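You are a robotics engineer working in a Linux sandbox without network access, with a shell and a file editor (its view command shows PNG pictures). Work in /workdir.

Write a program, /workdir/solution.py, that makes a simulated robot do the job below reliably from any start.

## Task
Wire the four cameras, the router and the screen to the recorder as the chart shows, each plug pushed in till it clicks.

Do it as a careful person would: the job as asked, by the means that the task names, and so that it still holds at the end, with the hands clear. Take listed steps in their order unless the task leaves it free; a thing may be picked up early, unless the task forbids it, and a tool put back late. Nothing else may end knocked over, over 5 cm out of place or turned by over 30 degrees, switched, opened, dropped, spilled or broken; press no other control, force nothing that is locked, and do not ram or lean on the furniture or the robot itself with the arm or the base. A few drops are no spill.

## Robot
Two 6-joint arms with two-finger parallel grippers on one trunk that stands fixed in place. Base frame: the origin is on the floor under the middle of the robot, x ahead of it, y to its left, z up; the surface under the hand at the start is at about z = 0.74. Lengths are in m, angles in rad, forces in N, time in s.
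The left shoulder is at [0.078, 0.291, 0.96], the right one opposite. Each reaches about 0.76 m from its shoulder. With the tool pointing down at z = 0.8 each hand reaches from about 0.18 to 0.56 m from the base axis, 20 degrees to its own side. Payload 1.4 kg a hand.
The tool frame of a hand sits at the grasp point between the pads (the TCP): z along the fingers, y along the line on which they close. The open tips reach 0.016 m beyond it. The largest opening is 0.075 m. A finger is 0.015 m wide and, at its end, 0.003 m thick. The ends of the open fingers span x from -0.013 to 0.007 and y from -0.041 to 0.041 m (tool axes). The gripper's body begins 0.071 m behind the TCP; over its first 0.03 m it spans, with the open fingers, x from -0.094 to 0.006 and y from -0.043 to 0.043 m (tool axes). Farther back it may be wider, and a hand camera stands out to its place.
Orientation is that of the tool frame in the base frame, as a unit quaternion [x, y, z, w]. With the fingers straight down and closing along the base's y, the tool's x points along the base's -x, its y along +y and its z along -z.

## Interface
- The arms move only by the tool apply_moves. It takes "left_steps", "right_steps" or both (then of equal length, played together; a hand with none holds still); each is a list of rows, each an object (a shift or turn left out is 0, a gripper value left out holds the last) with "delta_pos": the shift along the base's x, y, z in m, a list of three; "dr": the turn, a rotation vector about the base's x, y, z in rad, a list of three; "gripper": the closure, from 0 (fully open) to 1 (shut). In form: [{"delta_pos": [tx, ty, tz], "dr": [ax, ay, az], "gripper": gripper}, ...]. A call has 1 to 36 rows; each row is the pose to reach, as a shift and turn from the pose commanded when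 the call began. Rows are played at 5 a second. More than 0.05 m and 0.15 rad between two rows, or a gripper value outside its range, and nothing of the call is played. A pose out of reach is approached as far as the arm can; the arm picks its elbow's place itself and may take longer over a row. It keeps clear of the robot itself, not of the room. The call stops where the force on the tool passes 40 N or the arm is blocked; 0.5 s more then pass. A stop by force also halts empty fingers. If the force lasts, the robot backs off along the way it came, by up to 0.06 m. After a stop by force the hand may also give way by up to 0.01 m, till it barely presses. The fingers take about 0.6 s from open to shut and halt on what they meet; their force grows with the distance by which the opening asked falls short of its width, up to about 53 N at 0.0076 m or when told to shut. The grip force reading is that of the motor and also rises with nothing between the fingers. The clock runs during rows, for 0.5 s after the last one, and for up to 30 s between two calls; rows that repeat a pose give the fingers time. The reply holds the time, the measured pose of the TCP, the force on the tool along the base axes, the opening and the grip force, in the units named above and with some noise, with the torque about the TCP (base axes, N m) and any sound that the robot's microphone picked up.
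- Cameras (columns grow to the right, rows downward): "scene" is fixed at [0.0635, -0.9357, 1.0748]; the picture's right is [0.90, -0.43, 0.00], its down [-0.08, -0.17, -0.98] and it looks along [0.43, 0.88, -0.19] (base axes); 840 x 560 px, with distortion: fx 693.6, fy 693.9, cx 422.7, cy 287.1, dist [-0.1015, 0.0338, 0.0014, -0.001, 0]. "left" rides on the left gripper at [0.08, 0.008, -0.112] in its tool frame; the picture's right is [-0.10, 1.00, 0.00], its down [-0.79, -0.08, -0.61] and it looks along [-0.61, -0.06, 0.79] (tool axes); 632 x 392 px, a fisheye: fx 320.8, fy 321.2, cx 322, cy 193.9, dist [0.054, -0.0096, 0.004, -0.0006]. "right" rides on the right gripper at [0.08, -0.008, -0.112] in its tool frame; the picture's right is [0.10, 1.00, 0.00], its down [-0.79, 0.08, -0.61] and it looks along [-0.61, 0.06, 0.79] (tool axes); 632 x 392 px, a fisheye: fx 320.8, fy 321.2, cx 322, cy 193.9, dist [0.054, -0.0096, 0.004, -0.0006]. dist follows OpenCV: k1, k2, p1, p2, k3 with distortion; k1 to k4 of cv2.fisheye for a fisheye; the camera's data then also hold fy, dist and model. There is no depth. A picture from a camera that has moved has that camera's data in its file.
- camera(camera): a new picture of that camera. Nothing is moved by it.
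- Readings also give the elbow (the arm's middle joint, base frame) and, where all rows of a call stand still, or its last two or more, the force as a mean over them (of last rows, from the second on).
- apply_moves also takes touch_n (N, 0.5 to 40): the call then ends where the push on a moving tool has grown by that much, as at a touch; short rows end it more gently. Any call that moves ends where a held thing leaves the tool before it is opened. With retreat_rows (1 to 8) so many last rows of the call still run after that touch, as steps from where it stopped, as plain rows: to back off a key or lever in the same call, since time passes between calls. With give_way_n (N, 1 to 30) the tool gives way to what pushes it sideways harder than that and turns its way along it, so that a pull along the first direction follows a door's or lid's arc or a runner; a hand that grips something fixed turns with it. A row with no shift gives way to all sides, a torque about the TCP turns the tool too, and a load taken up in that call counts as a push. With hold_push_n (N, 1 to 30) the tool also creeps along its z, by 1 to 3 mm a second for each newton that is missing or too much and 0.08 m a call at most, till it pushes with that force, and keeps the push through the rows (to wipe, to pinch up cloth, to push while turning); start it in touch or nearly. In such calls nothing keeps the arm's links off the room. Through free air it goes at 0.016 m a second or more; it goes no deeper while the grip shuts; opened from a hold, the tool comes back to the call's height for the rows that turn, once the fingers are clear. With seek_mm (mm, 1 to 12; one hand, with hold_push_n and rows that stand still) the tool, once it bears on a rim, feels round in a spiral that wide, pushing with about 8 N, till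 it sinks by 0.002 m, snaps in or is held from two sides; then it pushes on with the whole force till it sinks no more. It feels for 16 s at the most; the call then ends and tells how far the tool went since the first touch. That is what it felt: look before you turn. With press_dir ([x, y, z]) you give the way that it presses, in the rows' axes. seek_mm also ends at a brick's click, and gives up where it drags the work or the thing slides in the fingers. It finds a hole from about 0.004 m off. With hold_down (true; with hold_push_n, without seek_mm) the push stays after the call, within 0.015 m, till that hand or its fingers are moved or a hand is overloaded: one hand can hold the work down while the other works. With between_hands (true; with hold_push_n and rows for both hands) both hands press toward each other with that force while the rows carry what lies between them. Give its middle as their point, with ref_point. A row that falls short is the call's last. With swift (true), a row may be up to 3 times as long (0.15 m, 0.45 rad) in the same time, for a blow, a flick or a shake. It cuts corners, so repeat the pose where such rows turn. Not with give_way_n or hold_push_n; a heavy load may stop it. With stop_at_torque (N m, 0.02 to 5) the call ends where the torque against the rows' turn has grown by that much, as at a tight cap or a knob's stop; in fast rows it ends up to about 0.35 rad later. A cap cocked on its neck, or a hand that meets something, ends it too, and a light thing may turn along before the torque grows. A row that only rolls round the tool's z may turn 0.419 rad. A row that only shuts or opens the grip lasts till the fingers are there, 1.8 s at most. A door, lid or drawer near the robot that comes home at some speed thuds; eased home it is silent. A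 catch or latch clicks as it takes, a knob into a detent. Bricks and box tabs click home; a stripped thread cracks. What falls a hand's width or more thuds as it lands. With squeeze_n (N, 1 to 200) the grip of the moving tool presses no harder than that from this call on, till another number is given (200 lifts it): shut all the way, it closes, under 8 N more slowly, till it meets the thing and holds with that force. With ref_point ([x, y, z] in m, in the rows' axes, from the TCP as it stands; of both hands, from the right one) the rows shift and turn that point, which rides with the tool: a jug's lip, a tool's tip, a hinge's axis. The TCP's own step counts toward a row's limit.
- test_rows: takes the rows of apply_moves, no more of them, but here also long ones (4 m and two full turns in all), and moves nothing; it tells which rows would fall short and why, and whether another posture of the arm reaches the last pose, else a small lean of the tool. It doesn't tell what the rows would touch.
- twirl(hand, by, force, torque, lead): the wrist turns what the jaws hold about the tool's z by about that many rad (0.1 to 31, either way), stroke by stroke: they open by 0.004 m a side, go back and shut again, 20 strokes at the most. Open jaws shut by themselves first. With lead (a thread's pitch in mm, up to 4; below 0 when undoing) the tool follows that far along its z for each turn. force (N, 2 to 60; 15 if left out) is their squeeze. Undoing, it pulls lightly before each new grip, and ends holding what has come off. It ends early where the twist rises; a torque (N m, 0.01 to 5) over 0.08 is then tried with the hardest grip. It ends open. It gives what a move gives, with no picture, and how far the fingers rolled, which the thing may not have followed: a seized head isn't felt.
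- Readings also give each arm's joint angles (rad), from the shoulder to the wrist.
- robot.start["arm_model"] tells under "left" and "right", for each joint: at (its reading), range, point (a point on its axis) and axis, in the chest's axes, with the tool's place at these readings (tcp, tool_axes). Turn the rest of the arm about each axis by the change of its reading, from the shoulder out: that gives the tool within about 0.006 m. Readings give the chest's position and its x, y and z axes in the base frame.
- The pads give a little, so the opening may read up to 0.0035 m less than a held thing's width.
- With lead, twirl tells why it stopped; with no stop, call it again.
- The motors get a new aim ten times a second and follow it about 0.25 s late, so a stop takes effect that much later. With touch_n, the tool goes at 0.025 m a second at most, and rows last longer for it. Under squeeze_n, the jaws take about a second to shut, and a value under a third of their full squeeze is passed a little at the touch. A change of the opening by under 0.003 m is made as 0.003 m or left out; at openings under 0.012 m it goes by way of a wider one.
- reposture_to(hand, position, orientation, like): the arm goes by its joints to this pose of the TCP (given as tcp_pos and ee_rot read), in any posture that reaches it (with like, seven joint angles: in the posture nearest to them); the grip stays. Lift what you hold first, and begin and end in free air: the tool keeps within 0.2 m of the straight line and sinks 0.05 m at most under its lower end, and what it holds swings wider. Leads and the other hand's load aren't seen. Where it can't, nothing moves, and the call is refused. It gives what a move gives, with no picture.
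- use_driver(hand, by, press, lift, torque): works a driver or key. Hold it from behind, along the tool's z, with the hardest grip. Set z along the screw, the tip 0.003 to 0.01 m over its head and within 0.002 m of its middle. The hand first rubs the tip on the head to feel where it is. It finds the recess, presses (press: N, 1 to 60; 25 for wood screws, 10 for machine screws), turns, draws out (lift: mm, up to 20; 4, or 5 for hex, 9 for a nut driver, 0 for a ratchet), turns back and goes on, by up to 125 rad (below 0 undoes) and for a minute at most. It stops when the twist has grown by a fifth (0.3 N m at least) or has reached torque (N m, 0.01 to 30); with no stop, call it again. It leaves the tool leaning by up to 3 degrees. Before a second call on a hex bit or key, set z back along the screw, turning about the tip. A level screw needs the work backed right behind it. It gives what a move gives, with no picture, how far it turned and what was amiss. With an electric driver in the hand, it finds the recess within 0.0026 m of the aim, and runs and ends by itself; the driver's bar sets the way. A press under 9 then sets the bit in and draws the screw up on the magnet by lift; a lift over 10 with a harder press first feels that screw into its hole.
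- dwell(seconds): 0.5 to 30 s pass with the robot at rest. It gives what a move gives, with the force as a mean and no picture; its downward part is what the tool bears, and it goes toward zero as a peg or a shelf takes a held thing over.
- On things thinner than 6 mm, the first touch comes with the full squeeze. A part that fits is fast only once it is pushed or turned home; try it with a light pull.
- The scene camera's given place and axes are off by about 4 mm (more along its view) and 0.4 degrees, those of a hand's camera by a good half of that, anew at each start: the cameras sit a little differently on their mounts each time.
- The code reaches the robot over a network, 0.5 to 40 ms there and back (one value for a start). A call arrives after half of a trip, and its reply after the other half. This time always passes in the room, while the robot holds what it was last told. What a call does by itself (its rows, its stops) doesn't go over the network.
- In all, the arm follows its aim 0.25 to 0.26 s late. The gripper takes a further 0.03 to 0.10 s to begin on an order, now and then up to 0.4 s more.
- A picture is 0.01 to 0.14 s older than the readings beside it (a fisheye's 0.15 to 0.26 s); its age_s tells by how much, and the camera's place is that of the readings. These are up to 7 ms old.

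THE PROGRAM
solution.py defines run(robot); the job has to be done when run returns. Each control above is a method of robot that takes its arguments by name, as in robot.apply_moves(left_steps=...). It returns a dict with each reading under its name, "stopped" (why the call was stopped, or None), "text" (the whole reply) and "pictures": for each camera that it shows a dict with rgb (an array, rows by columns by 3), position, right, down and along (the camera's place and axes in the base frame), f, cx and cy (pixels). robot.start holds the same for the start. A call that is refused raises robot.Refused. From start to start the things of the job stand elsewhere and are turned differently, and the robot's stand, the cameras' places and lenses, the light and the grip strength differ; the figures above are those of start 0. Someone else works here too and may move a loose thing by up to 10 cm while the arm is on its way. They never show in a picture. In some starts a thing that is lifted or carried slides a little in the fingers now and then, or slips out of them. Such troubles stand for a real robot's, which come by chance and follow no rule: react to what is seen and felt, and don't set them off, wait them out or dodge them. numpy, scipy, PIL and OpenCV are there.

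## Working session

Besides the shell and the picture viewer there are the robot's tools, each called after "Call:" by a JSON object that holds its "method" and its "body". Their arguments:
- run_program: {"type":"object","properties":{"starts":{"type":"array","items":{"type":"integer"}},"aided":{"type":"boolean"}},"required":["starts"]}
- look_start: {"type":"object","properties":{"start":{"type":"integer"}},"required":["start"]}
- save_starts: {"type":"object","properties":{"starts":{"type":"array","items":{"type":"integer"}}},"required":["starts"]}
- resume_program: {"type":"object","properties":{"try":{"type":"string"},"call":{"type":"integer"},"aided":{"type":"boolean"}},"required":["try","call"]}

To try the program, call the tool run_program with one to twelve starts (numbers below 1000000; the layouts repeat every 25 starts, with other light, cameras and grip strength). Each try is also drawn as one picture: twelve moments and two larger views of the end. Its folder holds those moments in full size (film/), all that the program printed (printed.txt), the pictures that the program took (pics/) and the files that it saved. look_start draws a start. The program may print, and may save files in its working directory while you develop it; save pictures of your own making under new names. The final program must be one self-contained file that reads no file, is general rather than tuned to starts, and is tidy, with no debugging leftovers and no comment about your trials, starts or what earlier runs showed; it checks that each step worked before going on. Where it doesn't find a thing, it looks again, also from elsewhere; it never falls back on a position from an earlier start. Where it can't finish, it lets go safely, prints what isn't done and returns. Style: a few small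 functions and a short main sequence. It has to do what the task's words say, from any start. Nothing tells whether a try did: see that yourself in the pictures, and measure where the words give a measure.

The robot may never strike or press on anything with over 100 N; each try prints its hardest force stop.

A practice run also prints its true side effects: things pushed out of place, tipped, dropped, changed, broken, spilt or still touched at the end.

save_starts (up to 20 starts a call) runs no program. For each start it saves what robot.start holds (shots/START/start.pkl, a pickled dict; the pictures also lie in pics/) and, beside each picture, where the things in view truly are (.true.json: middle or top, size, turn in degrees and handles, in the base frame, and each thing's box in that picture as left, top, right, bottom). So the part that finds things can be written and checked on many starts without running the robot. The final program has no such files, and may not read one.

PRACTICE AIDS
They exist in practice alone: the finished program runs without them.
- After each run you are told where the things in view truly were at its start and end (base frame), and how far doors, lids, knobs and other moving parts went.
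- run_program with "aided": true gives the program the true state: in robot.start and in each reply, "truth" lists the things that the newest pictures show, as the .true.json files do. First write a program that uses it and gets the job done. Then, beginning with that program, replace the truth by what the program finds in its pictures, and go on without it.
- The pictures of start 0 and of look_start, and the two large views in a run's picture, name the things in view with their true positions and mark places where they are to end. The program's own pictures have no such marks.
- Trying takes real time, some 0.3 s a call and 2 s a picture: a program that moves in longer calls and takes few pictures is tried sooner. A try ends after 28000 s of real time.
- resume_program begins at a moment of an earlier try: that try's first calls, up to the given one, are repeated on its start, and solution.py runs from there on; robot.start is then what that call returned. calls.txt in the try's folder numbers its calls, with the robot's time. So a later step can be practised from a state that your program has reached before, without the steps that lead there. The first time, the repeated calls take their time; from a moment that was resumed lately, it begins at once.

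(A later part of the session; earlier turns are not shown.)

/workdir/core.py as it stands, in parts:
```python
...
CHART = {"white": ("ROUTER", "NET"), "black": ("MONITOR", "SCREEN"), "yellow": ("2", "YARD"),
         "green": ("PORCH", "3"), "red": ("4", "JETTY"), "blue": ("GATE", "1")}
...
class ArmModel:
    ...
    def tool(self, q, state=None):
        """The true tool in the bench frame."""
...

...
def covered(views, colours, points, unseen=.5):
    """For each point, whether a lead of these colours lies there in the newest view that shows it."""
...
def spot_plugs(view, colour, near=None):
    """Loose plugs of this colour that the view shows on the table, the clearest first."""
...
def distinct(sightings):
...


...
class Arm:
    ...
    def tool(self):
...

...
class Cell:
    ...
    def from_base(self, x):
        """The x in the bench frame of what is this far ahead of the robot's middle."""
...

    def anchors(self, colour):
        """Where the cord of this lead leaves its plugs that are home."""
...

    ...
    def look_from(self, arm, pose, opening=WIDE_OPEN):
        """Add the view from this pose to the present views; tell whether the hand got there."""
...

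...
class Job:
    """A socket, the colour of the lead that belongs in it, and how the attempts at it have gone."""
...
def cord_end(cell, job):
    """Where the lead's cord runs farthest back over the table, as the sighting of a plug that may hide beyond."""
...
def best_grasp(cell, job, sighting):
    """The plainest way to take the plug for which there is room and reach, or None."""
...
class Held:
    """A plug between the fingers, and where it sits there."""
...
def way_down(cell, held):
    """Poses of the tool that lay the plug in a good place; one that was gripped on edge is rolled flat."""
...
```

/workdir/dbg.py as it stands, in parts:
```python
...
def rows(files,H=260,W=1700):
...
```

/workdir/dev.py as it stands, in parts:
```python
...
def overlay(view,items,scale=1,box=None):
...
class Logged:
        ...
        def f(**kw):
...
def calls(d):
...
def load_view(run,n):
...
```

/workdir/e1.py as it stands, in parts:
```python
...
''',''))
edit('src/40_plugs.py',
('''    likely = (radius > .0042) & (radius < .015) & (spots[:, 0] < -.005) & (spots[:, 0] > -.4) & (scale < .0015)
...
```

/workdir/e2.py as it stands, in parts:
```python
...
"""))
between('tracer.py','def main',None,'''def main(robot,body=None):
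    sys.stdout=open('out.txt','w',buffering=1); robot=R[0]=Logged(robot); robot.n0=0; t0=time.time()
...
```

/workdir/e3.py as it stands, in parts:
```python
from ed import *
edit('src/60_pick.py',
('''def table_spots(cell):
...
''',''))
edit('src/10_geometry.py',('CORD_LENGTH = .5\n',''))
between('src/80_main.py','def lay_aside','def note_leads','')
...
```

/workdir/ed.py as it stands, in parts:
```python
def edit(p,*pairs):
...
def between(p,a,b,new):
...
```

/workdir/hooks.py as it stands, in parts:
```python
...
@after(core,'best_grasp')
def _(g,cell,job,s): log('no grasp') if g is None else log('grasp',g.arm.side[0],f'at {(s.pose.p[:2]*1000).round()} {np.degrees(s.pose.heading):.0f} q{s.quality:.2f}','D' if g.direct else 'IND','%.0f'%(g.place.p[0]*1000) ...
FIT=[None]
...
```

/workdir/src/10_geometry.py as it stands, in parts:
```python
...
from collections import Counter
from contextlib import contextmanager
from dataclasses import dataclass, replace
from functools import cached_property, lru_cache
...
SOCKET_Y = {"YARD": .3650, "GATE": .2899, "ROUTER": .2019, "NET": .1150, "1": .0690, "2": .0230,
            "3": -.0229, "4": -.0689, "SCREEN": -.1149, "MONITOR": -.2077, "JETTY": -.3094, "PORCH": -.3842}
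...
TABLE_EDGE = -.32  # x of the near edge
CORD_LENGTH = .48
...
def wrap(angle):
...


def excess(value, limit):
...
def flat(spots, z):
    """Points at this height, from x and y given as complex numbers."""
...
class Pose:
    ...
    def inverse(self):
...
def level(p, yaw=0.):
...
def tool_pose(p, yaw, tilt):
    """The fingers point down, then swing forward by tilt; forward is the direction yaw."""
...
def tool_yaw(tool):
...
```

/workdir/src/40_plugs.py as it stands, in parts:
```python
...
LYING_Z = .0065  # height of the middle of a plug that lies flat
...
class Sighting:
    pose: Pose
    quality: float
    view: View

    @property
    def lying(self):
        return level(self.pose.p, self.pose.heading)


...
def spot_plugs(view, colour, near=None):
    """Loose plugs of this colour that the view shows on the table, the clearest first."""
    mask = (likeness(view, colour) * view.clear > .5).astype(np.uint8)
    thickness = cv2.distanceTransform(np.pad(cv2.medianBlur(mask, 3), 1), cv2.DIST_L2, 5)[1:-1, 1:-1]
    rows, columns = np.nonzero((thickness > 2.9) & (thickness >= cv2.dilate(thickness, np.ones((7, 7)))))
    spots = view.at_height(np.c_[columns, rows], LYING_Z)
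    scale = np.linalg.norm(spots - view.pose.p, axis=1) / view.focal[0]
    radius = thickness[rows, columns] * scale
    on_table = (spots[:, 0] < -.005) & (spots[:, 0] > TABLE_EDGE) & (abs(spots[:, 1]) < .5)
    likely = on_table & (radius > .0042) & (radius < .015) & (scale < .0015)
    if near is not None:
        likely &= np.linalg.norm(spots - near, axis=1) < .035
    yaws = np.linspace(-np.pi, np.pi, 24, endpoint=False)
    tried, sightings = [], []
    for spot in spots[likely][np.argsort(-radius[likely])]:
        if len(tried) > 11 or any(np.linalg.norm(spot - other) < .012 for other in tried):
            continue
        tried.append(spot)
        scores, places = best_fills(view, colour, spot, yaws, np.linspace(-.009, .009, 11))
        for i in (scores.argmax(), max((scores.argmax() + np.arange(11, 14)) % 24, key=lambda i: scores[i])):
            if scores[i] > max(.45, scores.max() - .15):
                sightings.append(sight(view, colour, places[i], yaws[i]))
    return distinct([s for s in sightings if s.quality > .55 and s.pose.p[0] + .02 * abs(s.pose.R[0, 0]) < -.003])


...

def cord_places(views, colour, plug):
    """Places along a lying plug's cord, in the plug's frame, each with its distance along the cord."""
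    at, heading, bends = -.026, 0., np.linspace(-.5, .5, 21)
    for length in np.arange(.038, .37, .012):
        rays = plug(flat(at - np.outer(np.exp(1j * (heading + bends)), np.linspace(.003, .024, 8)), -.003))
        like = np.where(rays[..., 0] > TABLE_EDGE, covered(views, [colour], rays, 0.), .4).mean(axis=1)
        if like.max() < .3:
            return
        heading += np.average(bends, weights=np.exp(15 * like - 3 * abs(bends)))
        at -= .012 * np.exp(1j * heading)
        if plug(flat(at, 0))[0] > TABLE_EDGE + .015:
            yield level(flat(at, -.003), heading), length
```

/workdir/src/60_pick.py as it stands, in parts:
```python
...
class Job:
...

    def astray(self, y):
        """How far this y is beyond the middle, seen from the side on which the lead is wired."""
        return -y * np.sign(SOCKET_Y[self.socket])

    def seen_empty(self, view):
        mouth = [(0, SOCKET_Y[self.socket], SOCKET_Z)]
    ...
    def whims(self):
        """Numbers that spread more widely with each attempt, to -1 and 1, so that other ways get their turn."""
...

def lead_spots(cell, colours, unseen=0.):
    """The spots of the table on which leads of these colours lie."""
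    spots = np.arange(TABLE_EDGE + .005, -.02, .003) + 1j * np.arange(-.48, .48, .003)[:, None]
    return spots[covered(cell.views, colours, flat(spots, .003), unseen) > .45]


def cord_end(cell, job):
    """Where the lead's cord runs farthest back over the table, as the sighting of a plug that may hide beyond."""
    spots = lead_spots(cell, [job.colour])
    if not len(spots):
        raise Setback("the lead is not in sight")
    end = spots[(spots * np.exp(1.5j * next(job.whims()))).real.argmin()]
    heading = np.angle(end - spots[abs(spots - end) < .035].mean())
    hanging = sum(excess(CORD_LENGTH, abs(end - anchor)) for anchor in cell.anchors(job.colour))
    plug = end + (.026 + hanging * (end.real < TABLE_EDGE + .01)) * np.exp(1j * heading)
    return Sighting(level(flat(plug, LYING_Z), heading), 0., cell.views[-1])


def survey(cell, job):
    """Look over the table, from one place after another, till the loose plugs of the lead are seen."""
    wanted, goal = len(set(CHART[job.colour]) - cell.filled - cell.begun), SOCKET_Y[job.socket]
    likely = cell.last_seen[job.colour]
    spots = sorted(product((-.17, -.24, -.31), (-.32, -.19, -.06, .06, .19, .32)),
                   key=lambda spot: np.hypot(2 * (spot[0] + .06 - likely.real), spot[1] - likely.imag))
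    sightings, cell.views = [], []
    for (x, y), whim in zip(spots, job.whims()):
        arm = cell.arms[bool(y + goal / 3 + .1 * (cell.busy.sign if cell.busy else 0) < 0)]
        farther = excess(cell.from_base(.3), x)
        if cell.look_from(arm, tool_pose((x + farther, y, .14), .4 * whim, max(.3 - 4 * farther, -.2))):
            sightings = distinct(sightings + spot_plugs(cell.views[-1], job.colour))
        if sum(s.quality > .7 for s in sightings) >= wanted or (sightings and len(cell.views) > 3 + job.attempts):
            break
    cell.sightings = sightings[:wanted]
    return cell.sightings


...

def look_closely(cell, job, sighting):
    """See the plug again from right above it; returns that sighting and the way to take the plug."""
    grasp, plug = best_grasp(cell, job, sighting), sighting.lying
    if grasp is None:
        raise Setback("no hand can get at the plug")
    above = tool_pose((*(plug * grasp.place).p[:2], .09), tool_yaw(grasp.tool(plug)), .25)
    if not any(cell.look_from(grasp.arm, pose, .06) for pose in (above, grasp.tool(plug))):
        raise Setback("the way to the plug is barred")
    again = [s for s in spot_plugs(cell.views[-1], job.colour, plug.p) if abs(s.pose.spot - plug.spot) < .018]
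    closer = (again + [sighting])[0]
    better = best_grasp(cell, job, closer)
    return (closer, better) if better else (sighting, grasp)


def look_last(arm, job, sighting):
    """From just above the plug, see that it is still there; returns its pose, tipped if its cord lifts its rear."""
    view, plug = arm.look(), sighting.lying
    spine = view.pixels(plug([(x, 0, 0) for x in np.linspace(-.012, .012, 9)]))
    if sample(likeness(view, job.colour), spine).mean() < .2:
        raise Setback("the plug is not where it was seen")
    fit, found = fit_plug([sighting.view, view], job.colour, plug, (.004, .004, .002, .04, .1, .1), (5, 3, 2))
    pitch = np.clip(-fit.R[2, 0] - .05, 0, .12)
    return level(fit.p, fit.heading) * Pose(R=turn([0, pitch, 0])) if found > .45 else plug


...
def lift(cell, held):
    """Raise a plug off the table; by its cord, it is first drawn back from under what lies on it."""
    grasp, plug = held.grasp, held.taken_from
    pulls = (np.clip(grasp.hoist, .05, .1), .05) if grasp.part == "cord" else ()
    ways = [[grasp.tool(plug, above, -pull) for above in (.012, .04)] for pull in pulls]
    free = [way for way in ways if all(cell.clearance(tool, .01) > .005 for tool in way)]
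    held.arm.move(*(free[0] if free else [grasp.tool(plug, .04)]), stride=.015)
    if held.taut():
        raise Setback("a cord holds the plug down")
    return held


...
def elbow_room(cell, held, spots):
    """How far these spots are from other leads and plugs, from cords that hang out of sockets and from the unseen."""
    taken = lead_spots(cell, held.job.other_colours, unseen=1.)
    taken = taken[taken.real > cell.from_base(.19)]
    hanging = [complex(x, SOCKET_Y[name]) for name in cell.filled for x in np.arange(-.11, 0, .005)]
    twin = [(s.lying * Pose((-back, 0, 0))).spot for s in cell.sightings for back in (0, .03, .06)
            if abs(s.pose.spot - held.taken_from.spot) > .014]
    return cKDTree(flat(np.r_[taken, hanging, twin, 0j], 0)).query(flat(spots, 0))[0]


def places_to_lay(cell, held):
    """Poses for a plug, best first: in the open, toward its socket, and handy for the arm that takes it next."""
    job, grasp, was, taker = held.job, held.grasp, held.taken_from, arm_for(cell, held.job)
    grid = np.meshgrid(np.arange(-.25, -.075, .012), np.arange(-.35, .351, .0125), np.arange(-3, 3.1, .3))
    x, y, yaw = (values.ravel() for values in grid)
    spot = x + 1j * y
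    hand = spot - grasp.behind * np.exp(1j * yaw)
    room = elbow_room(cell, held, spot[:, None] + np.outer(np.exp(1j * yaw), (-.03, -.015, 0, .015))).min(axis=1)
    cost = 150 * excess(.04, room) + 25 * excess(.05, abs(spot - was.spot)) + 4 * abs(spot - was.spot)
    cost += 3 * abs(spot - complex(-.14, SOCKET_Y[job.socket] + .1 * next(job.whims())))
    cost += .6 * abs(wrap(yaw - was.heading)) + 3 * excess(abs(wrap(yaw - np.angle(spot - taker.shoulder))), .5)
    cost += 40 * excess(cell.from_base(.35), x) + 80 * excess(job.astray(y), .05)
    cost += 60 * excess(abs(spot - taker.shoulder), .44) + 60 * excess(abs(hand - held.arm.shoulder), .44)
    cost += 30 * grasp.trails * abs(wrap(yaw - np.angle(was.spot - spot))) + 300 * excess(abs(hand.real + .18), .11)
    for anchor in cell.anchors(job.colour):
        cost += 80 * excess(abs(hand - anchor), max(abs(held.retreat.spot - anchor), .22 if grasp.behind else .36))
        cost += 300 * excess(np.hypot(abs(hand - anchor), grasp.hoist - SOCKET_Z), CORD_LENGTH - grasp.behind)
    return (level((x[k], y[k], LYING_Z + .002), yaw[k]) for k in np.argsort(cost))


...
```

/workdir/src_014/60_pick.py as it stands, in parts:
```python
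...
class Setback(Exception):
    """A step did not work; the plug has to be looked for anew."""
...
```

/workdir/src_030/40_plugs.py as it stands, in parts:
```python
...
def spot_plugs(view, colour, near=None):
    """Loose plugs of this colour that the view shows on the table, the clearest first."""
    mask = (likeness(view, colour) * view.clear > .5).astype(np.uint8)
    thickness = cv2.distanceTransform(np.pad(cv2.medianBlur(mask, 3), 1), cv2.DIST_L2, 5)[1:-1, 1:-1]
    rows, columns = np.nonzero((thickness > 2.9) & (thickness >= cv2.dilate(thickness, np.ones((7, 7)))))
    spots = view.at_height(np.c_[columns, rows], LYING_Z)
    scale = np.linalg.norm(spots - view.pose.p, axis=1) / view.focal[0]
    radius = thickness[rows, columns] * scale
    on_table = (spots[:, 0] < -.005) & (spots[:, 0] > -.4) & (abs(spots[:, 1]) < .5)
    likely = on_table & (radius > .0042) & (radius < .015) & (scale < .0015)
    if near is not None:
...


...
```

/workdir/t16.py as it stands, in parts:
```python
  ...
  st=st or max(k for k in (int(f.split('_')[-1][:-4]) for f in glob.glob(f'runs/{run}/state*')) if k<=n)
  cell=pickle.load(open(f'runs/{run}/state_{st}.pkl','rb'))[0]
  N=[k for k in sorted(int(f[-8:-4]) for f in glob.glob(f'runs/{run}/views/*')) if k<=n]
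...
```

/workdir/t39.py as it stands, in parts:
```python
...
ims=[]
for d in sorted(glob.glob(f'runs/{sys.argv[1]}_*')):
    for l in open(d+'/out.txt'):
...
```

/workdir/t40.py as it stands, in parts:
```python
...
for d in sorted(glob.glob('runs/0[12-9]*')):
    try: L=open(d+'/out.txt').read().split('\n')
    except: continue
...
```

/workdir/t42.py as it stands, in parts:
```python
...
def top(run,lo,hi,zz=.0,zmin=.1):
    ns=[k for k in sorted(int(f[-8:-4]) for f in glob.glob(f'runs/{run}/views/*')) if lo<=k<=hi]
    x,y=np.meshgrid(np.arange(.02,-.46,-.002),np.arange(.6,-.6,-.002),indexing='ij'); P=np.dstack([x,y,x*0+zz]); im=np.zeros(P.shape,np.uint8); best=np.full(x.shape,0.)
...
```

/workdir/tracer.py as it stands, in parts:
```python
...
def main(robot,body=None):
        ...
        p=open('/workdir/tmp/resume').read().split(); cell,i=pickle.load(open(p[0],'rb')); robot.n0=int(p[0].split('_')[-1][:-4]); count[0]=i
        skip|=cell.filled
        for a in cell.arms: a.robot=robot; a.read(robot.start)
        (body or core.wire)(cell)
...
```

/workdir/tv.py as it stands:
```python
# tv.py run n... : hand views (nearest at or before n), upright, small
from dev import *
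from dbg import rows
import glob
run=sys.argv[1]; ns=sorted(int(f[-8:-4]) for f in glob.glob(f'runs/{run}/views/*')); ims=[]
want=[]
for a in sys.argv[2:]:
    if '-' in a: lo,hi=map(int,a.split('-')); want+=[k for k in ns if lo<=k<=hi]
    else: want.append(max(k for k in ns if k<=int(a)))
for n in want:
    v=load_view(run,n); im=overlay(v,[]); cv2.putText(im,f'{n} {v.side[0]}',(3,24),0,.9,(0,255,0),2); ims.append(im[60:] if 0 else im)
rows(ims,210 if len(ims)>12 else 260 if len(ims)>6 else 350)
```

```bash
cd /workdir && cat > t43.py <<'EOF'
# offline: plan take + lay for recorded moments
from dev import *
from dbg import rows
import glob,core
ims=[]
cases=[a.split(':') for a in sys.argv[1:]]
for run,st,span,c,so in cases:
  run=run.replace('/','_start'); lo,hi=map(int,span.split('-'))
  cell=pickle.load(open(f'runs/{run}/state_{st}.pkl','rb'))[0]
  N=[k for k in sorted(int(f[-8:-4]) for f in glob.glob(f'runs/{run}/views/*')) if lo<=k<=hi]
  cell.views=[load_view(run,k) for k in N]
  sp=np.arange(-.42,.02,.002)+1j*np.arange(-.55,.55,.002)[:,None]
  im=np.dstack([covered(cell.views,cs,flat(sp,.003))*255 for cs in (CHART,[c],[c])]).astype(np.uint8)
  px=lambda p:(int((p[0]+.42)/.002),int((p[1]+.55)/.002))
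  cell.sightings=S=distinct([s for v in cell.views for s in spot_plugs(v,c)])[:len(set(CHART[c])-cell.filled)]
  for att in (0,3,5):
     job=Job(c,so,attempts=att); t=time.time()
     s=S[att%len(S)] if S else cord_end(cell,job)
     g=best_grasp(cell,job,s)
     if not g: print(run,'no grasp',s.pose.p); continue
     t1=time.time(); h=Held(job,g,s.lying,(g.place*g.grip).inverse())
     try: w=way_down(cell,h)
     except Setback as e: print(run,e,g.behind); continue
     print(run,c,so,(s.pose.p[:2]*1000).round(),'%.0f'%np.degrees(s.pose.heading),g.arm.side,'b %.3f'%g.behind,(g.tool(s.lying).p*1000).round(),g.tilt,'%.0f'%g.yaw,g.lean,g.twist,'%.1fs'%(t1-t),'lay',(w[0].p*1000).round(),(w[-1].p*1000).round(),'%.0f'%np.degrees(wrap(tool_yaw(w[-1])-g.yaw)),'%.1fs'%(time.time()-t1))
     e=w[-1].spot+max(.03,g.behind)*np.exp(1j*(tool_yaw(w[-1])-g.yaw))
     cv2.arrowedLine(im,px(w[-1].p),px((e.real,e.imag)),(0,0,255),1); cv2.circle(im,px(g.tool(s.lying).p),4,(0,255,0))
  ims.append(im.transpose(1,0,2)[::-1,::-1].copy())
rows(ims,220)
EOF
python3 t43.py 030/115:332:333-365:green:3 030/115:332:465-501:green:3 030/124:639:641-652:blue:1 030/118:554:556-561:red:JETTY 030/110:20:0-22:red:4 030/118:20:0-22:red:4 030/116:20:0-22:yellow:2 030/124:20:0-22:red:4 030/108:20:0-22:yellow:2
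```

```text
030_start115 green 3 [-537. -387.] -168 right b 0.278 [-265. -338.   16.] 0 3 0 0 1.2s lay [-112. -269.  243.] [-103. -308.   20.] 103 0.5s
030_start115 green 3 [-537. -387.] -168 right b 0.326 [-221. -349.   17.] 0.25 3 0 0 0.7s lay [ -95. -494.   45.] [ -75. -529.   20.] 120 0.5s
030_start115 green 3 [-542. -343.] -178 right b 0.338 [-209. -353.   17.] 0.25 3 0 0 1.1s lay [-101. -480.   45.] [ -81. -514.   20.] 120 0.5s
030_start115 green 3 [-459. -108.] 137 right b 0.218 [-300. -254.   17.] 0.25 3 0 -0.5 0.8s lay [-205. -213.  195.] [-220. -250.   20.] 69 0.6s
030_start115 green 3 [-334. -245.] 164 right b 0.050 [-291. -263.   17.] 0.25 3 0 -0.5 1.1s lay [-205. -244.   60.] [-219. -281.   20.] 69 1.3s
030_start115 green 3 [-440.  -90.] 130 right b 0.218 [-301. -254.   17.] 0.25 3 0 -0.5 0.4s lay [-205. -213.  195.] [-220. -250.   20.] 69 0.6s
030_start124 no grasp [-0.3  0.   0. ]
030_start124 no grasp [-0.3  0.   0. ]
030_start124 no grasp [-0.3  0.   0. ]
030_start118 red JETTY [-27. -86.] -50 left b 0.122 [-80.  25.  17.] 0.25 0 0 0 0.5s lay [-224.  -10.  118.] [-257.  -33.   20.] 34 0.4s
030_start118 red JETTY [-27. -86.] -50 left b 0.122 [-80.  25.  17.] 0.25 0 0 0 0.5s lay [-224.  -10.  118.] [-257.  -33.   20.] 34 0.4s
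030_start118 red JETTY [-27. -86.] -50 left b 0.122 [-80.  25.  17.] 0.25 0 0 0 0.4s lay [-224.  -10.  118.] [-257.  -33.   20.] 34 0.4s
030_start110 red 4 [-158.  155.] -91 left b 0.000 [-158.  162.   16.] 0.68 0 0 0 0.6s lay [-203.   84.   44.] [-192.   56.   19.] -69 0.4s
030_start110 red 4 [-118.  156.] -90 left b 0.000 [-118.  167.   16.] 0.68 0 0 0 0.6s lay [-203.   84.   44.] [-192.   56.   19.] -69 0.4s
030_start110 red 4 [-118.  156.] -90 left b 0.000 [-120.  163.   16.] 0.68 0 0 0.3 0.6s lay [-203.   84.   44.] [-192.   56.   19.] -69 0.5s
030_start118 red 4 [-178.  134.] -108 left b 0.000 [-176.  142.   16.] 0.76 0 0 0 0.7s lay [-169.   74.   44.] [-166.   44.   19.] -86 0.5s
030_start118 red 4 [-132.  111.] -109 left b 0.000 [-129.  122.   16.] 0.68 0 0 0 0.5s lay [-169.   74.   44.] [-166.   44.   19.] -86 0.4s
030_start118 red 4 [-132.  111.] -109 left b 0.000 [-131.  123.   16.] 0.68 0 0 0.3 0.5s lay [-169.   74.   44.] [-166.   44.   19.] -86 0.4s
030_start116 yellow 2 [ -27. -135.] 89 right b 0.000 [ -30. -143.   16.] 0.68 0 0 -0.3 0.7s lay [-220.  133.   44.] [-195.  116.   19.] -34 0.6s
030_start116 yellow 2 [ -67. -134.] 86 right b 0.000 [ -67. -138.   16.] 0.68 0 0 0 0.7s lay [-220.  133.   44.] [-195.  116.   19.] -34 0.6s
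030_start116 yellow 2 [ -67. -134.] 86 right b 0.000 [ -67. -138.   16.] 0.68 0 0 0 0.8s lay [-213.  173.   44.] [-184.  164.   19.] -17 0.7s
030_start124 red 4 [-126.  137.] -99 left b 0.000 [-125.  144.   16.] 0.68 0 0 0 0.5s lay [-119.   84.   44.] [-108.   56.   19.] -69 0.4s
030_start124 red 4 [-163.  147.] -99 left b 0.000 [-162.  154.   16.] 0.68 0 0 0 0.5s lay [-119.   84.   44.] [-108.   56.   19.] -69 0.4s
030_start124 red 4 [-163.  147.] -99 left b 0.000 [-164.  154.   16.] 0.68 0 0 0.3 0.6s lay [-119.   84.   44.] [-108.   56.   19.] -69 0.5s
030_start108 yellow 2 [-159. -146.] 91 right b 0.000 [-159. -149.   16.] 0.68 0 0 0 0.5s lay [-160.   96.   44.] [-135.   79.   19.] -34 0.5s
030_start108 yellow 2 [-119. -146.] 92 right b 0.000 [-119. -150.   16.] 0.68 0 0 0 0.6s lay [-160.   96.   44.] [-135.   79.   19.] -34 0.4s
030_start108 yellow 2 [-119. -146.] 92 right b 0.000 [-119. -150.   16.] 0.68 0 0 0 0.6s lay [-160.   96.   44.] [-135.   79.   19.] -34 0.4s
```

View /workdir/tmp/a.png

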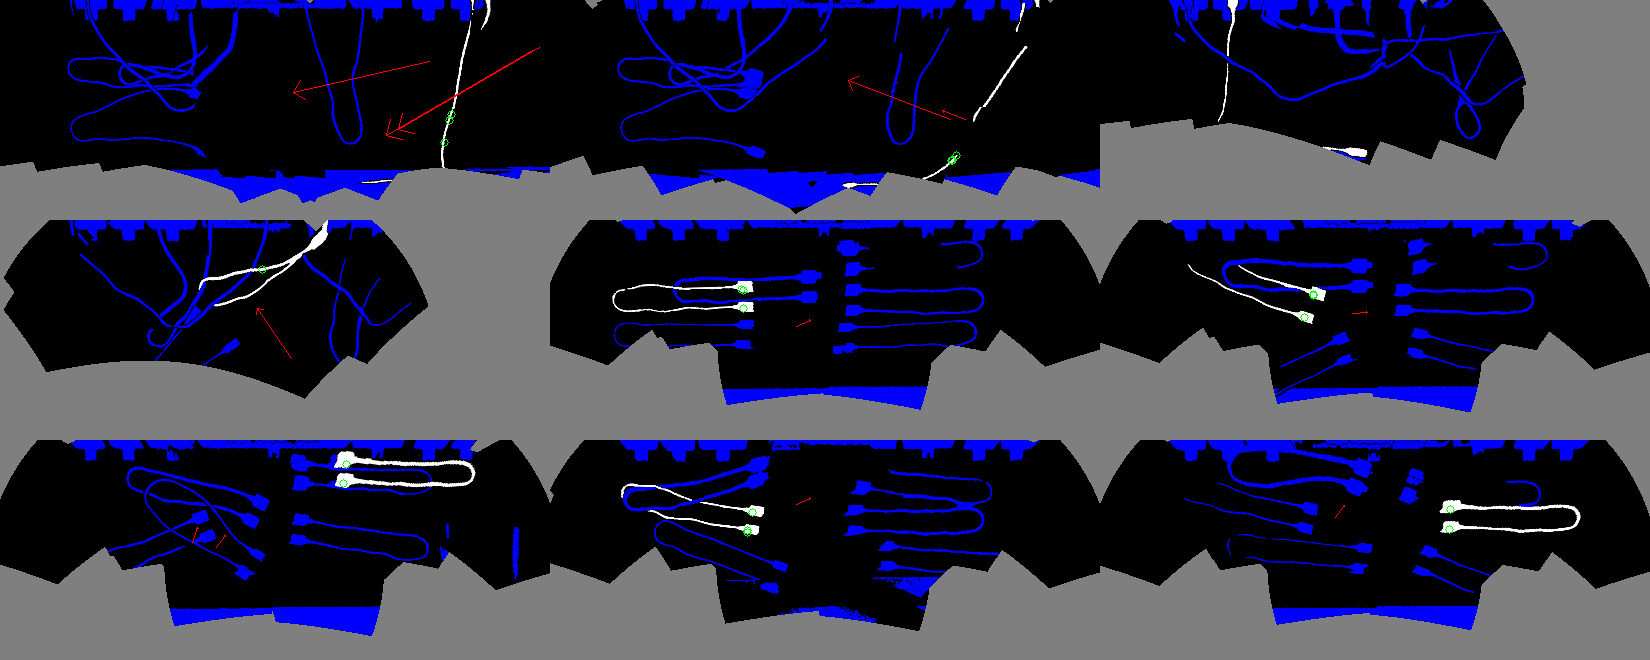

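```bash
cd /workdir && cat > t44.py <<'EOF'
# last views of the middle for every start of a run
from dev import *
from dbg import rows
import glob
ims=[]
for d in sorted(glob.glob(f'runs/{sys.argv[1]}_*')):
    run=d[5:]; ns=sorted(int(f[-8:-4]) for f in glob.glob(d+'/views/*'))
    L=[int(l[1:5]) for l in open(d+'/out.txt') if '] doubtful' in l]
    if not L: continue
    n=[k for k in ns if k<=L[-1]][-4]
    v=load_view(run,n); im=overlay(v,[])[150:].copy(); cv2.putText(im,f'{run} {n}',(3,24),0,.7,(0,255,0),2); ims.append(im)
rows(ims,215)
EOF
python3 t44.py 030
```

```text
(no output)
```

View /workdir/tmp/a.png

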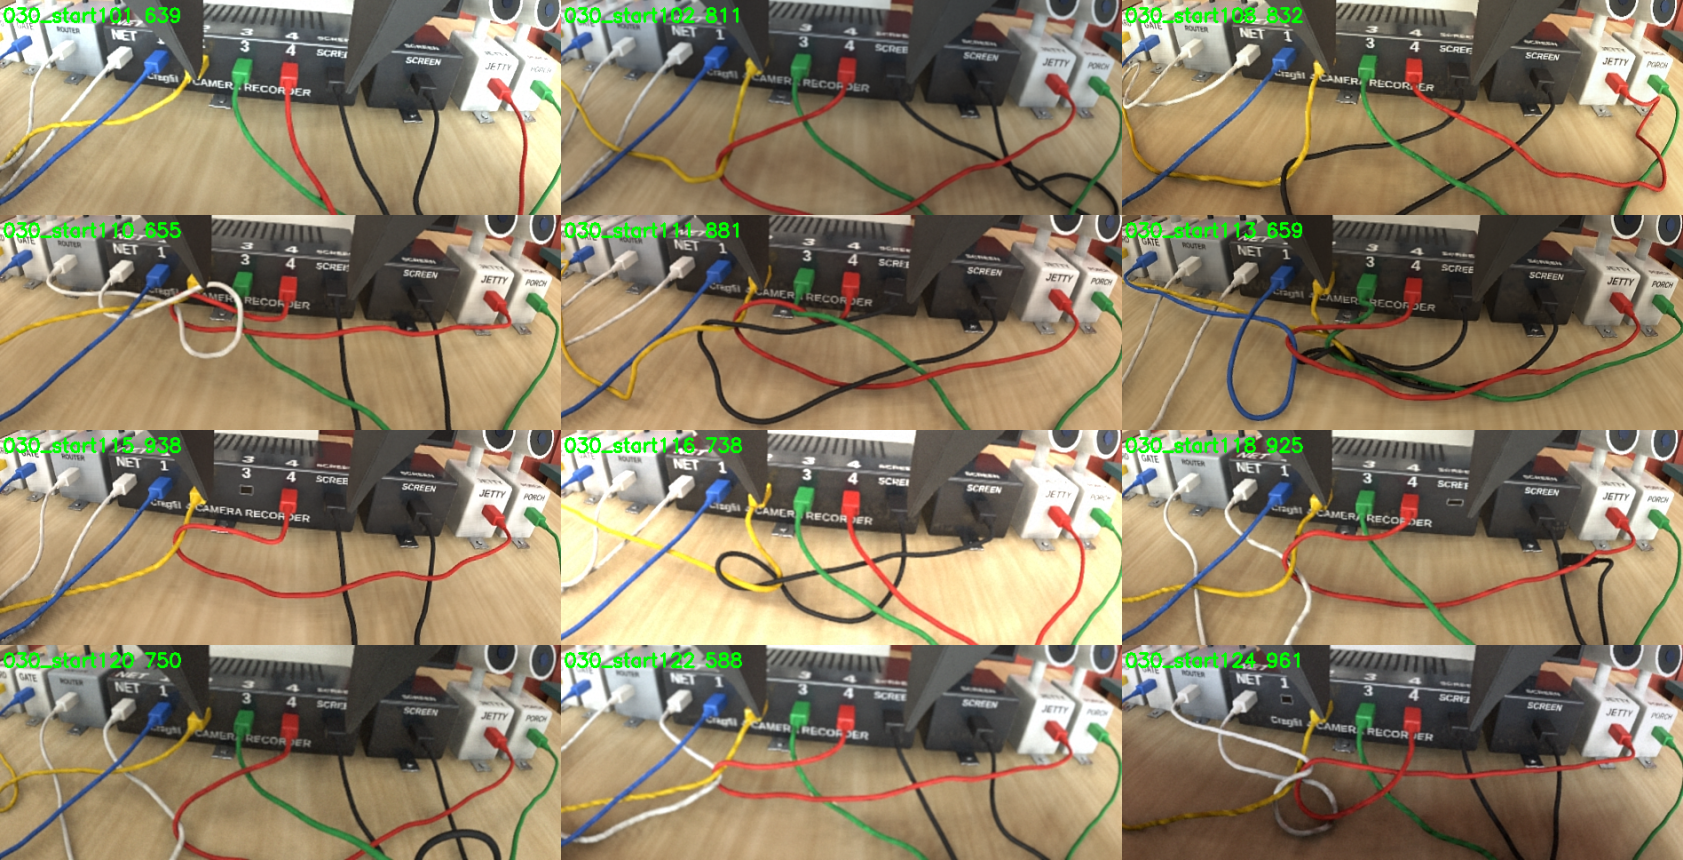

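```bash
cd /workdir && cp src_030/80_main.py src/80_main.py && cp src_030/40_plugs.py src/40_plugs.py && python3 - <<'EOF'
from ed import *
edit('src/10_geometry.py',('from contextlib import contextmanager\n',''))
edit('src/40_plugs.py',
 ('(spots[:, 0] > -.4)','(spots[:, 0] > TABLE_EDGE)'),
 ('''    view: View

''','''    view: View
    hidden: float = 0.  # length of the cord behind the plug that is out of sight or reach

'''),
 ('def cord_places(views, colour, plug):','def cord_places(views, colour, sighting):'),
 ('''    at, heading, bends = -.026, 0., np.linspace(-.5, .5, 21)
    for length in np.arange(.038, .24, .012):''','''    plug, at, heading, bends = sighting.lying, -.026 - sighting.hidden, 0., np.linspace(-.5, .5, 21)
    for length in sighting.hidden + np.arange(.038, .24, .012):'''))
edit('src/60_pick.py',
 ('''    def astray(self, y):
        """How far this y is beyond the middle, seen from the side on which the lead is wired."""
        return -y * np.sign(SOCKET_Y[self.socket])

''',''),
 (' + 80 * excess(job.astray(y), .05)',''),
 ('''    taken = taken[taken.real > cell.from_base(.19)]
''',''),
 ('''        raise Setback("a cord holds the plug down")
    return held
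''','''        raise Setback("a cord holds the plug down")
'''))
between('src/60_pick.py','def lead_spots','def survey','''def lead_spots(cell, colours, unseen=0.):
    """The spots of the table, short of the robot's stand, on which leads of these colours lie."""
    nearest = max(TABLE_EDGE + .005, cell.from_base(.21))
    spots = np.arange(nearest, -.02, .003) + 1j * np.arange(-.54, .54, .003)[:, None]
    return spots[covered(cell.views, colours, flat(spots, .003), unseen) > .45]


def cord_end(cell, job):
    """Where the lead's cord runs farthest back over the table, as the sighting of a plug somewhere beyond."""
    spots = lead_spots(cell, [job.colour])
    if not len(spots):
        raise Setback("the lead is not in sight")
    end = spots[(spots * np.exp(1.5j * next(job.whims()))).real.argmin()]
    heading = np.angle(end - spots[abs(abs(spots - end) - .025).argmin()])
    hidden = sum(excess(CORD_LENGTH - .026, abs(end - anchor)) for anchor in cell.anchors(job.colour))
    plug = level(flat(end + (.026 + hidden) * np.exp(1j * heading), LYING_Z), heading)
    return Sighting(plug, 0., cell.views[-1], hidden)


''')
between('src/60_pick.py','def look_closely','def look_last','''def look_closely(cell, job, sighting):
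    """See the plug again from right above it; returns that sighting and the way to take the plug."""
    grasp = best_grasp(cell, job, sighting)
    if grasp is None:
        sighting = cord_end(cell, job)
        grasp = best_grasp(cell, job, sighting)
    if grasp is None:
        raise Setback("no hand can get at the plug")
    plug = sighting.lying
    above = tool_pose((*(plug * grasp.place).p[:2], .09), tool_yaw(grasp.tool(plug)), .25)
    if not any(cell.look_from(grasp.arm, pose, .06) for pose in (above, grasp.tool(plug))):
        raise Setback("the way to the plug is barred")
    again = [s for s in spot_plugs(cell.views[-1], job.colour, plug.p) if abs(s.pose.spot - plug.spot) < .018]
    closer = (again + [sighting])[0]
    better = best_grasp(cell, job, closer)
    return (closer, better) if better else (sighting, grasp)


''')
edit('tracer.py',("        skip|=cell.filled\n","        cell.sightings=[]\n"))
EOF
sh build.sh; python3 smoke.py; python3 t43.py 030/115:332:333-365:green:3 030/115:332:465-501:green:3 030/124:639:641-652:blue:1 030/118:554:556-561:red:JETTY; ./seg.sh 030_start108 449 640 "slip|push|\[\]$|travel failed" | head -60;  ./seg.sh 030_start118 930 1110 "slip|push|\[\]$|travel failed"
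```

```text
[ 449 677.0] PLUGGED 4
[ 449 677.0] ===== 9 ('red', 'JETTY') {} resume at 448
[ 491 737.8] cord end red [-215.5 47.6 6.5] -135
[ 491 737.8] grasp l at [-216. 48.] -135 q0.00 IND -50 t0.25 l0 w0 o22 leeway 0.64 room 0.039 hazard 3.2
[ 494 748.9] grasp l at [-216. 48.] -135 q0.00 IND -50 t0.25 l0 w0 o22 leeway 0.65 room 0.039 hazard 4.7
[ 498 755.9] shut 0.0 46.6 pad [-51.3 -2. 3.3] tilt 0.25 tipz 4.3
[ 498 755.9] setback the fingers did not close on the lead alone
red lead to JETTY: the fingers did not close on the lead alone
[ 500 758.9] let go 0.2 [-173.8 81.7 54.9]
[ 501 764.5] off [ -7. 42. -86. 19. 3. -12.] [-6.1, 6.1, -2.0] tcp [-182.8 54.6 140. ]
[ 541 820.7] cord end red [-212.3 60.4 6.5] 135
[ 541 820.7] grasp r at [-212. 60.] 135 q0.00 IND -38 t0.25 l0 w0 o22 leeway 0.28 room 0.039 hazard 10.1
[ 543 827.4] grasp r at [-212. 60.] 135 q0.00 IND -91 t0.25 l0 w0 o22 leeway 0.39 room 0.042 hazard 3.5
[ 547 834.7] shut 0.0 46.0 pad [-91.8 29. 1.7] tilt 0.24 tipz 2.5
[ 547 834.7] setback the fingers did not close on the lead alone
red lead to JETTY: the fingers did not close on the lead alone
[ 549 837.8] let go 0.2 [-149.6 -17.4 58. ]
[ 589 892.9] cord end red [-212.3 60.4 6.5] 135
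[ 589 892.9] grasp r at [-212. 60.] 135 q0.00 IND -38 t0.25 l0 w0 o22 leeway 0.26 room 0.039 hazard 9.9
[ 591 899.9] grasp r at [-212. 60.] 135 q0.00 IND -91 t0.25 l0 w0 o22 leeway 0.39 room 0.042 hazard 3.9
[ 595 907.5] shut 0.0 45.3 pad [-91.5 29.5 1. ] tilt 0.24 tipz 2.4
[ 595 907.5] setback the fingers did not close on the lead alone
red lead to JETTY: the fingers did not close on the lead alone
[ 597 910.6] let go 0.2 [-154.8 -20.5 56.4]
[ 637 966.1] cord end red [-160.7 -28.2 6.5] -76
[ 637 966.1] grasp r at [-161. -28.] -76 q0.00 IND -50 t0.25 l0 w0 o22 leeway 0.35 room 0.064 hazard 2.9
[ 639 972.6] grasp r at [-161. -28.] -76 q0.00 IND -48 t0.25 l0 w0 o22 leeway 0.43 room 0.065 hazard 1.9
[ 931 1502.5] seat white [-14. 201.9 45. ] 0.00 4
[ 931 1502.5] seat white [-14.2 114.7 45.3] 0.89 4
[ 931 1502.5] seat black [ -16.9 -207.9 44.2] 0.07 4
[ 931 1502.5] seat yellow [-14.5 22.6 45.1] 0.89 4
[ 931 1502.5] seat yellow [-13.9 364.1 44.7] 0.92 3
[ 931 1502.5] seat green [ -13. -383.5 44.4] 0.93 2
[ 931 1502.5] seat green [-14.6 -23.7 45.5] 0.81 4
[ 931 1502.5] seat red [-14.3 -68. 45.4] 0.90 3
[ 931 1502.5] seat red [ -13.5 -309.5 44.9] 0.88 3
[ 931 1502.5] seat blue [-13.3 289.5 44.5] 0.93 3
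[ 931 1502.5] seat blue [-14.4 69.6 45.2] 0.83 3
[ 931 1502.5] doubtful {'SCREEN', 'MONITOR', 'ROUTER'} open set()
[ 931 1502.5] ===== 13 ('white', 'ROUTER') {} resume at 930
[ 936 1513.5] shut 0.0151 52.5 pad [ 0. 0. -0.] tilt 0.76 tipz 37.0
[ 943 1524.4] let go 15.0 [-20.2 201.8 87.7]
[ 944 1524.4] REPRESSED ROUTER True
[ 944 1524.4] ===== 14 ('black', 'MONITOR') {} resume at 943
[ 949 1536.4] shut 0.0191 52.8 pad [-0. -0. 0.] tilt 0.76 tipz 38.1
[ 956 1547.3] let go 19.0 [ -19.9 -207.3 89.7]
[ 957 1547.3] REPRESSED MONITOR True
[ 957 1547.3] ===== 15 ('black', 'SCREEN') {} resume at 956
[ 961 1554.3] shut 0.0 40.3 pad [-0. -0. 0.] tilt 0.76 tipz 37.0
[ 961 1554.3] setback no plug stands in the socket
black lead to SCREEN: no plug stands in the socket
[ 963 1557.4] let go -0.1 [ -19.9 -113. 91.3]
[1006 1628.7] cord end black [-291.1 -224.6 6.5] 135
[1006 1628.7] grasp r at [-291. -225.] 135 q0.00 IND -38 t-0.25 rev l0 w0 o22 leeway 0.40 room 0.151 hazard 0.0
[1009 1636.0] grasp r at [-291. -225.] 135 q0.00 IND -38 t-0.25 rev l0 w0 o22 leeway 0.44 room 0.153 hazard 0.0
[1012 1641.8] shut 0.0032 53.0 pad [-36.9 3.2 -2. ] tilt -0.24 tipz -1.0
[1013 1644.2] way down [-170. -84.1 20.1] -77 room 44
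[1018 1651.9] way down [-170. -84.1 20.1] -77 room 44
[1023 1661.8] let go 3.1 [-171.1 -84.7 52.3]
[1023 1661.8] laid [-185.8 -54. 42.8] ypr[119.5 -0.1 0.4]
[1025 1665.2] spot black marks 7 ['[-169.1 -287.6 6.6] -152 q0.81']
[1025 1665.2] grasp r at [-169. -288.] -152 q0.81 IND -4 t-0.25 rev l0 w0 o28 leeway 0.93 room 0.048 hazard 4.5
[1027 1670.5] grasp r at [-169. -288.] -152 q0.81 IND 0 t-0.25 rev l0 w0 o38 leeway 0.91 room 0.049 hazard 0.1
[1029 1674.7] refined [-170.4 -285.9 8.2] ypr[-151.1 4.3 5. ] 0.55 marks 0
[1031 1678.9] shut 0.0122 52.8 pad [ 0.5 0. -3.1] tilt -0.25 tipz -0.6
[1032 1680.7] way down [-212.8 -47.4 24.3] -60 room 65
[1040 1695.7] way down [-202.7 -65.2 24.3] -77 room 81
[1045 1706.9] let go 12.1 [-202.4 -63.9 63.1]
[1045 1706.9] laid [-194.6 -65.6 58.6] ypr[103.3 -0.2 -58.1]
[1053 1719.4] spot black marks 8 ['[-121.1 -79.7 6.5] 123 q0.55']
[1059 1727.7] spot black marks 7 ['[-121.1 -76.7 6.3] -159 q0.61']
[1061 1729.9] spot black marks 6 ['[-116.9 -74.7 6.5] -159 q0.60']
[1061 1729.9] grasp r at [-121. -77.] -159 q0.61 IND 4 t-0.25 rev l0 w-0.3 o41 leeway 1.03 room 0.031 hazard 9.0
[1063 1734.2] grasp r at [-121. -77.] -159 q0.61 IND -4 t-0.25 rev l0 w-0.3 o31 leeway 1.01 room 0.030 hazard 9.7
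[1065 1737.7] refined [-118. -76.6 2.7] ypr[-158.8 2.2 4.3] 0.58 marks 5
[1067 1741.7] shut 0.0191 53.3 pad [-4.6 0. 2.9] tilt -0.25 tipz -0.8
[1068 1743.4] way down [-178.7 -47.1 20.1] -77 room 59
[1070 1748.0] off [ 2. 6. -16. -45. 8. 2.] [6.4, 2.2, -3.6] tcp [-132.9 -61.4 86.8]
[1071 1749.8] off [ 2. 8. -27. -81. 12. 9.] [7.8, 2.7, -3.8] tcp [-133.5 -55.2 88.5]
[1072 1751.5] off [ 2. 16. -38. -123. 9. 12.] [10.2, 3.5, -4.6] tcp [-130.1 -51.7 89.2]
[1073 1753.1] off [ 1. 19. -42. -154. 5. 13.] [10.3, 4.8, -6.4] tcp [-126.8 -51.8 89.5]
[1074 1753.1] way down [-166.7 -47.1 20.1] -77 room 51
[1075 1756.3] off [ 8. -11. -27. -97. 1. 3.] [3.4, 3.7, -0.3] tcp [-130.4 -56.9 76.5]
[1076 1757.9] off [-17. -20. -15. -61. 30. -6.] [1.7, -4.2, 1.1] tcp [-140.3 -45. 46.2]
[1077 1760.5] off [ -8. -14. -17. -59. 37. 7.] [6.0, -2.3, 3.1] tcp [-141. -42.2 29.4]
[1079 1763.8] let go 18.7 [-141.3 -44.2 64.4]
[1079 1763.8] laid [-140.3 -42.7 49.9] ypr[102.4 1.2 -5.4]
[1080 1767.7] off [ 79. -36. 42. 40. 80. 54.] [2.6, 1.0, 0.1] tcp [-262.1 -62.1 139.7]
[1081 1767.7] spot black marks 7 ['[-133.1 -86.7 6.5] -148 q0.66']
[1082 1770.0] off [50. 1. 8. 16. 37. 8.] [-2.2, -4.3, 0.1] tcp [-255.3 64.6 137.8]
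[1083 1770.0] spot black marks 6 ['[-132.8 -87.1 6.4] -149 q0.73']
[1083 1770.0] grasp l at [-133. -87.] -149 q0.73 IND -38 t0.25 l0.25 w0 o22 leeway 0.31 room 0.016 hazard 11.2
[1084 1775.1] off [ 21. -69. 54. -7. 17. -17.] [1.9, -0.1, 1.4] tcp [-272. -374.4 234.1]
[1086 1782.6] spot black marks 0 ['[-133.5 -88. 6.2] -148 q0.65']
[1086 1782.6] grasp l at [-133. -88.] -148 q0.65 IND 4 t0.25 l0.15 w0.15 o30 leeway 0.38 room 0.036 hazard 9.2
[1088 1787.1] refined [-133.2 -87.8 8.6] ypr[-147.4 6.9 5.3] 0.56 marks 0
[1091 1792.3] shut 0.0125 53.0 pad [3.9 0. 2.5] tilt 0.25 tipz 5.7
[1092 1794.2] way down [-193. -12.9 24.3] -0 room 19
[1096 1801.9] off [-21. 5. 4. -52. 70. 7.] [8.7, -5.4, -2.1] tcp [-135.8 -48.1 83.7]
[1097 1803.6] off [-32. 5. -14. -52. 97. 14.] [10.4, -3.5, -3.5] tcp [-138.2 -39.1 88.9]
[1098 1805.4] off [-30. 0. -26. -63. 135. -40.] [8.8, -3.5, -4.1] tcp [-144.3 -30.3 93.3]
[1101 1808.7] way down [-193. -12.9 24.3] -0 room 23
[1106 1817.4] let go 12.1 [-193.1 -13.4 60.4]
[1106 1817.4] laid [-194. -25.2 52.8] ypr[ -0.1 -0.1 -57.1]
not done: no plug is home in SCREEN
[1107 1821.8] END real 4218 cpu 220 missing {'SCREEN'}smoke ok
Traceback (most recent call last):
  File "/workdir/t43.py", line 19, in <module>
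    g=best_grasp(cell,job,s)
  File "/workdir/core.py", line 1305, in best_grasp
    for cost, grasp in sorted(grasps(cell, job, sighting), key=lambda pair: pair[0]):
                       ~~~~~~^^^^^^^^^^^^^^^^^^^^^^^^^^^^^^^^^^^^^^^^^^^^^^^^^^^^^^^
  File "/workdir/core.py", line 1290, in grasps
    for cost, opening, place, length in places_to_grip(cell, job, sighting):
                                        ~~~~~~~~~~~~~~^^^^^^^^^^^^^^^^^^^^^
  File "/workdir/core.py", line 1274, in places_to_grip
    for place, length in cord_places(cell.views, job.colour, sighting.lying)]
                         ~~~~~~~~~~~^^^^^^^^^^^^^^^^^^^^^^^^^^^^^^^^^^^^^^^^
  File "/workdir/core.py", line 677, in cord_places
    plug, at, heading, bends = sighting.lying, -.026 - sighting.hidden, 0., np.linspace(-.5, .5, 21)
                               ^^^^^^^^^^^^^^
AttributeError: 'Pose' object has no attribute 'lying'
```

```bash
cd /workdir && python3 - <<'EOF'
from ed import *
edit('src/60_pick.py',('cord_places(cell.views, job.colour, sighting.lying)','cord_places(cell.views, job.colour, sighting)'))
EOF
sh build.sh; python3 t43.py 030/115:332:333-365:green:3 030/115:332:465-501:green:3 030/118:554:556-561:red:JETTY; ./seg.sh 030_start118 804 830 "slip|push|\[\]$|travel failed"; grep -E "^ *(620|624)\b" runs/030_start118/calls.txt | cut -c1-300; python3 - <<'EOF'
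from dev import *
C=calls('runs/030_start118')
for n in (620,624):
    for c in C[n-1:n+2]:
        r=c[2]
        if r.get('stopped'): print(n,r['stopped'])
EOF
python3 tv.py 030_start118 612-629 806-826 1065-1083
```

```text
030_start115 green 3 [-515. -364.] -173 right b 0.213 [-300. -336.   16.] -0.3 3 0 0 1.1s lay [-206. -202.  191.] [-221. -240.   20.] 69 0.5s
030_start115 green 3 [-515. -364.] -173 right b 0.297 [-224. -349.   17.] 0.25 3 0 0 0.6s lay [ -98. -520.   45.] [ -77. -554.   20.] 120 0.5s
030_start115 green 3 [-516. -336.] 180 right b 0.309 [-212. -352.   17.] 0.25 3 0 0 1.1s lay [ -92. -504.   45.] [ -72. -539.   20.] 120 0.5s
030_start115 green 3 [-436. -122.] 135 right b 0.183 [-304. -254.   16.] -0.3 3 0 0 0.5s lay [-219. -149.  166.] [-234. -186.   20.] 69 0.5s
030_start115 green 3 [-459. -152.] 146 right b 0.204 [-291. -263.   17.] 0.25 3 0 -0.5 0.9s lay [-224. -213.  184.] [-239. -250.   20.] 69 0.5s
030_start115 green 3 [-435. -120.] 135 right b 0.205 [-291. -263.   17.] 0.25 3 0 -0.5 0.5s lay [-213. -201.  185.] [-227. -239.   20.] 69 0.5s
030_start118 red JETTY [-27. -86.] -50 left b 0.122 [-80.  25.  17.] 0.25 0 0 0 0.4s lay [-224.  -10.  118.] [-257.  -33.   20.] 34 0.4s
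030_start118 red JETTY [-27. -86.] -50 left b 0.122 [-80.  25.  17.] 0.25 0 0 0 0.4s lay [-224.  -10.  118.] [-257.  -33.   20.] 34 0.4s
030_start118 red JETTY [-27. -86.] -50 left b 0.122 [-80.  25.  17.] 0.25 0 0 0 0.4s lay [-224.  -10.  118.] [-257.  -33.   20.] 34 0.4s
[ 804 1291.7] seat white [-14. 201.9 45. ] 0.00 4
[ 804 1291.7] seat white [-14.2 115. 45.2] 0.89 4
[ 804 1291.7] seat black [ -12.7 -207.8 44.5] 0.06 4
[ 804 1291.7] seat black [ -16. -114.1 44.6] 0.11 4
[ 804 1291.7] seat yellow [-14.3 23.8 45.3] 0.90 4
[ 804 1291.7] seat yellow [-14.3 364. 45. ] 0.90 3
[ 804 1291.7] seat green [ -13.3 -384. 44.8] 0.93 2
[ 804 1291.7] seat green [-14.3 -23.4 44.7] 0.81 4
[ 804 1291.7] seat red [-14.4 -68.3 45. ] 0.89 3
[ 804 1291.7] seat blue [-13.5 289.5 44.6] 0.94 3
[ 804 1291.7] seat blue [-14.3 69.5 45.1] 0.84 3
[ 804 1291.7] doubtful set() open {'JETTY'}
[ 804 1291.7] ===== 12 ('red', 'JETTY') {} resume at 803
[ 806 1295.5] spot red marks 9 ['[ -29.2 -110. 6.4] -55 q0.80']
[ 806 1295.5] grasp r at [ -29. -110.] -55 q0.80 IND -109 t0.25 l0 w0 o22 leeway 0.63 room 0.017 hazard 13.3
[ 808 1300.5] grasp r at [ -29. -110.] -55 q0.80 IND -38 t0.25 l0.55 w0 o22 leeway 0.85 room 0.004 hazard 11.4
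[ 812 1315.0] shut 0.0012 52.6 pad [-34. -0.4 9.1] tilt 0.25 tipz 5.7
[ 813 1317.4] off [-48. 45. -19. -96. 94. 1.] [18.3, -0.4, -14.6] tcp [-74.7 -83.4 53.9]
[ 813 1317.4] way down [-115.8 -276.9 20.1] -34 room 36
 [#814 t=1319.6] {'heard': 'pop'}
[ 818 1324.5] way down [-115.8 -239.4 20.1] -34 room 23
[ 824 1334.5] let go -0.1 [-118.2 -238.8 54.4]
[ 824 1334.5] laid [ -88.5 -260.9 33.7] ypr[-37.3 0. -0.4]
[ 826 1337.1] spot red marks 12 ['[ -29.4 -108. 6.6] -54 q0.89']
[ 826 1337.1] grasp r at [ -29. -108.] -54 q0.89 IND -120 t0.25 l0 w0 o22 leeway 0.47 room 0.009 hazard 13.3
[ 828 1341.8] spot red marks 6 ['[ -27.7 -112.6 6.4] -51 q0.57']
[ 828 1341.8] grasp r at [ -28. -113.] -51 q0.57 IND -38 t0.76 l0.25 w0 o22 leeway 0.61 room 0.003 hazard 11.5
620 1017.7 s apply_moves
624 1024.4 s apply_moves
620 stopped in row 6 (right hand): the force on the tool passed its limit at 40 N (the readings are from after the stop); the commanded pose is now the measured one
624 stopped in row 6 (right hand): the force on the tool passed its limit at 49 N (the readings are from after the stop); the commanded pose is now the measured one
```

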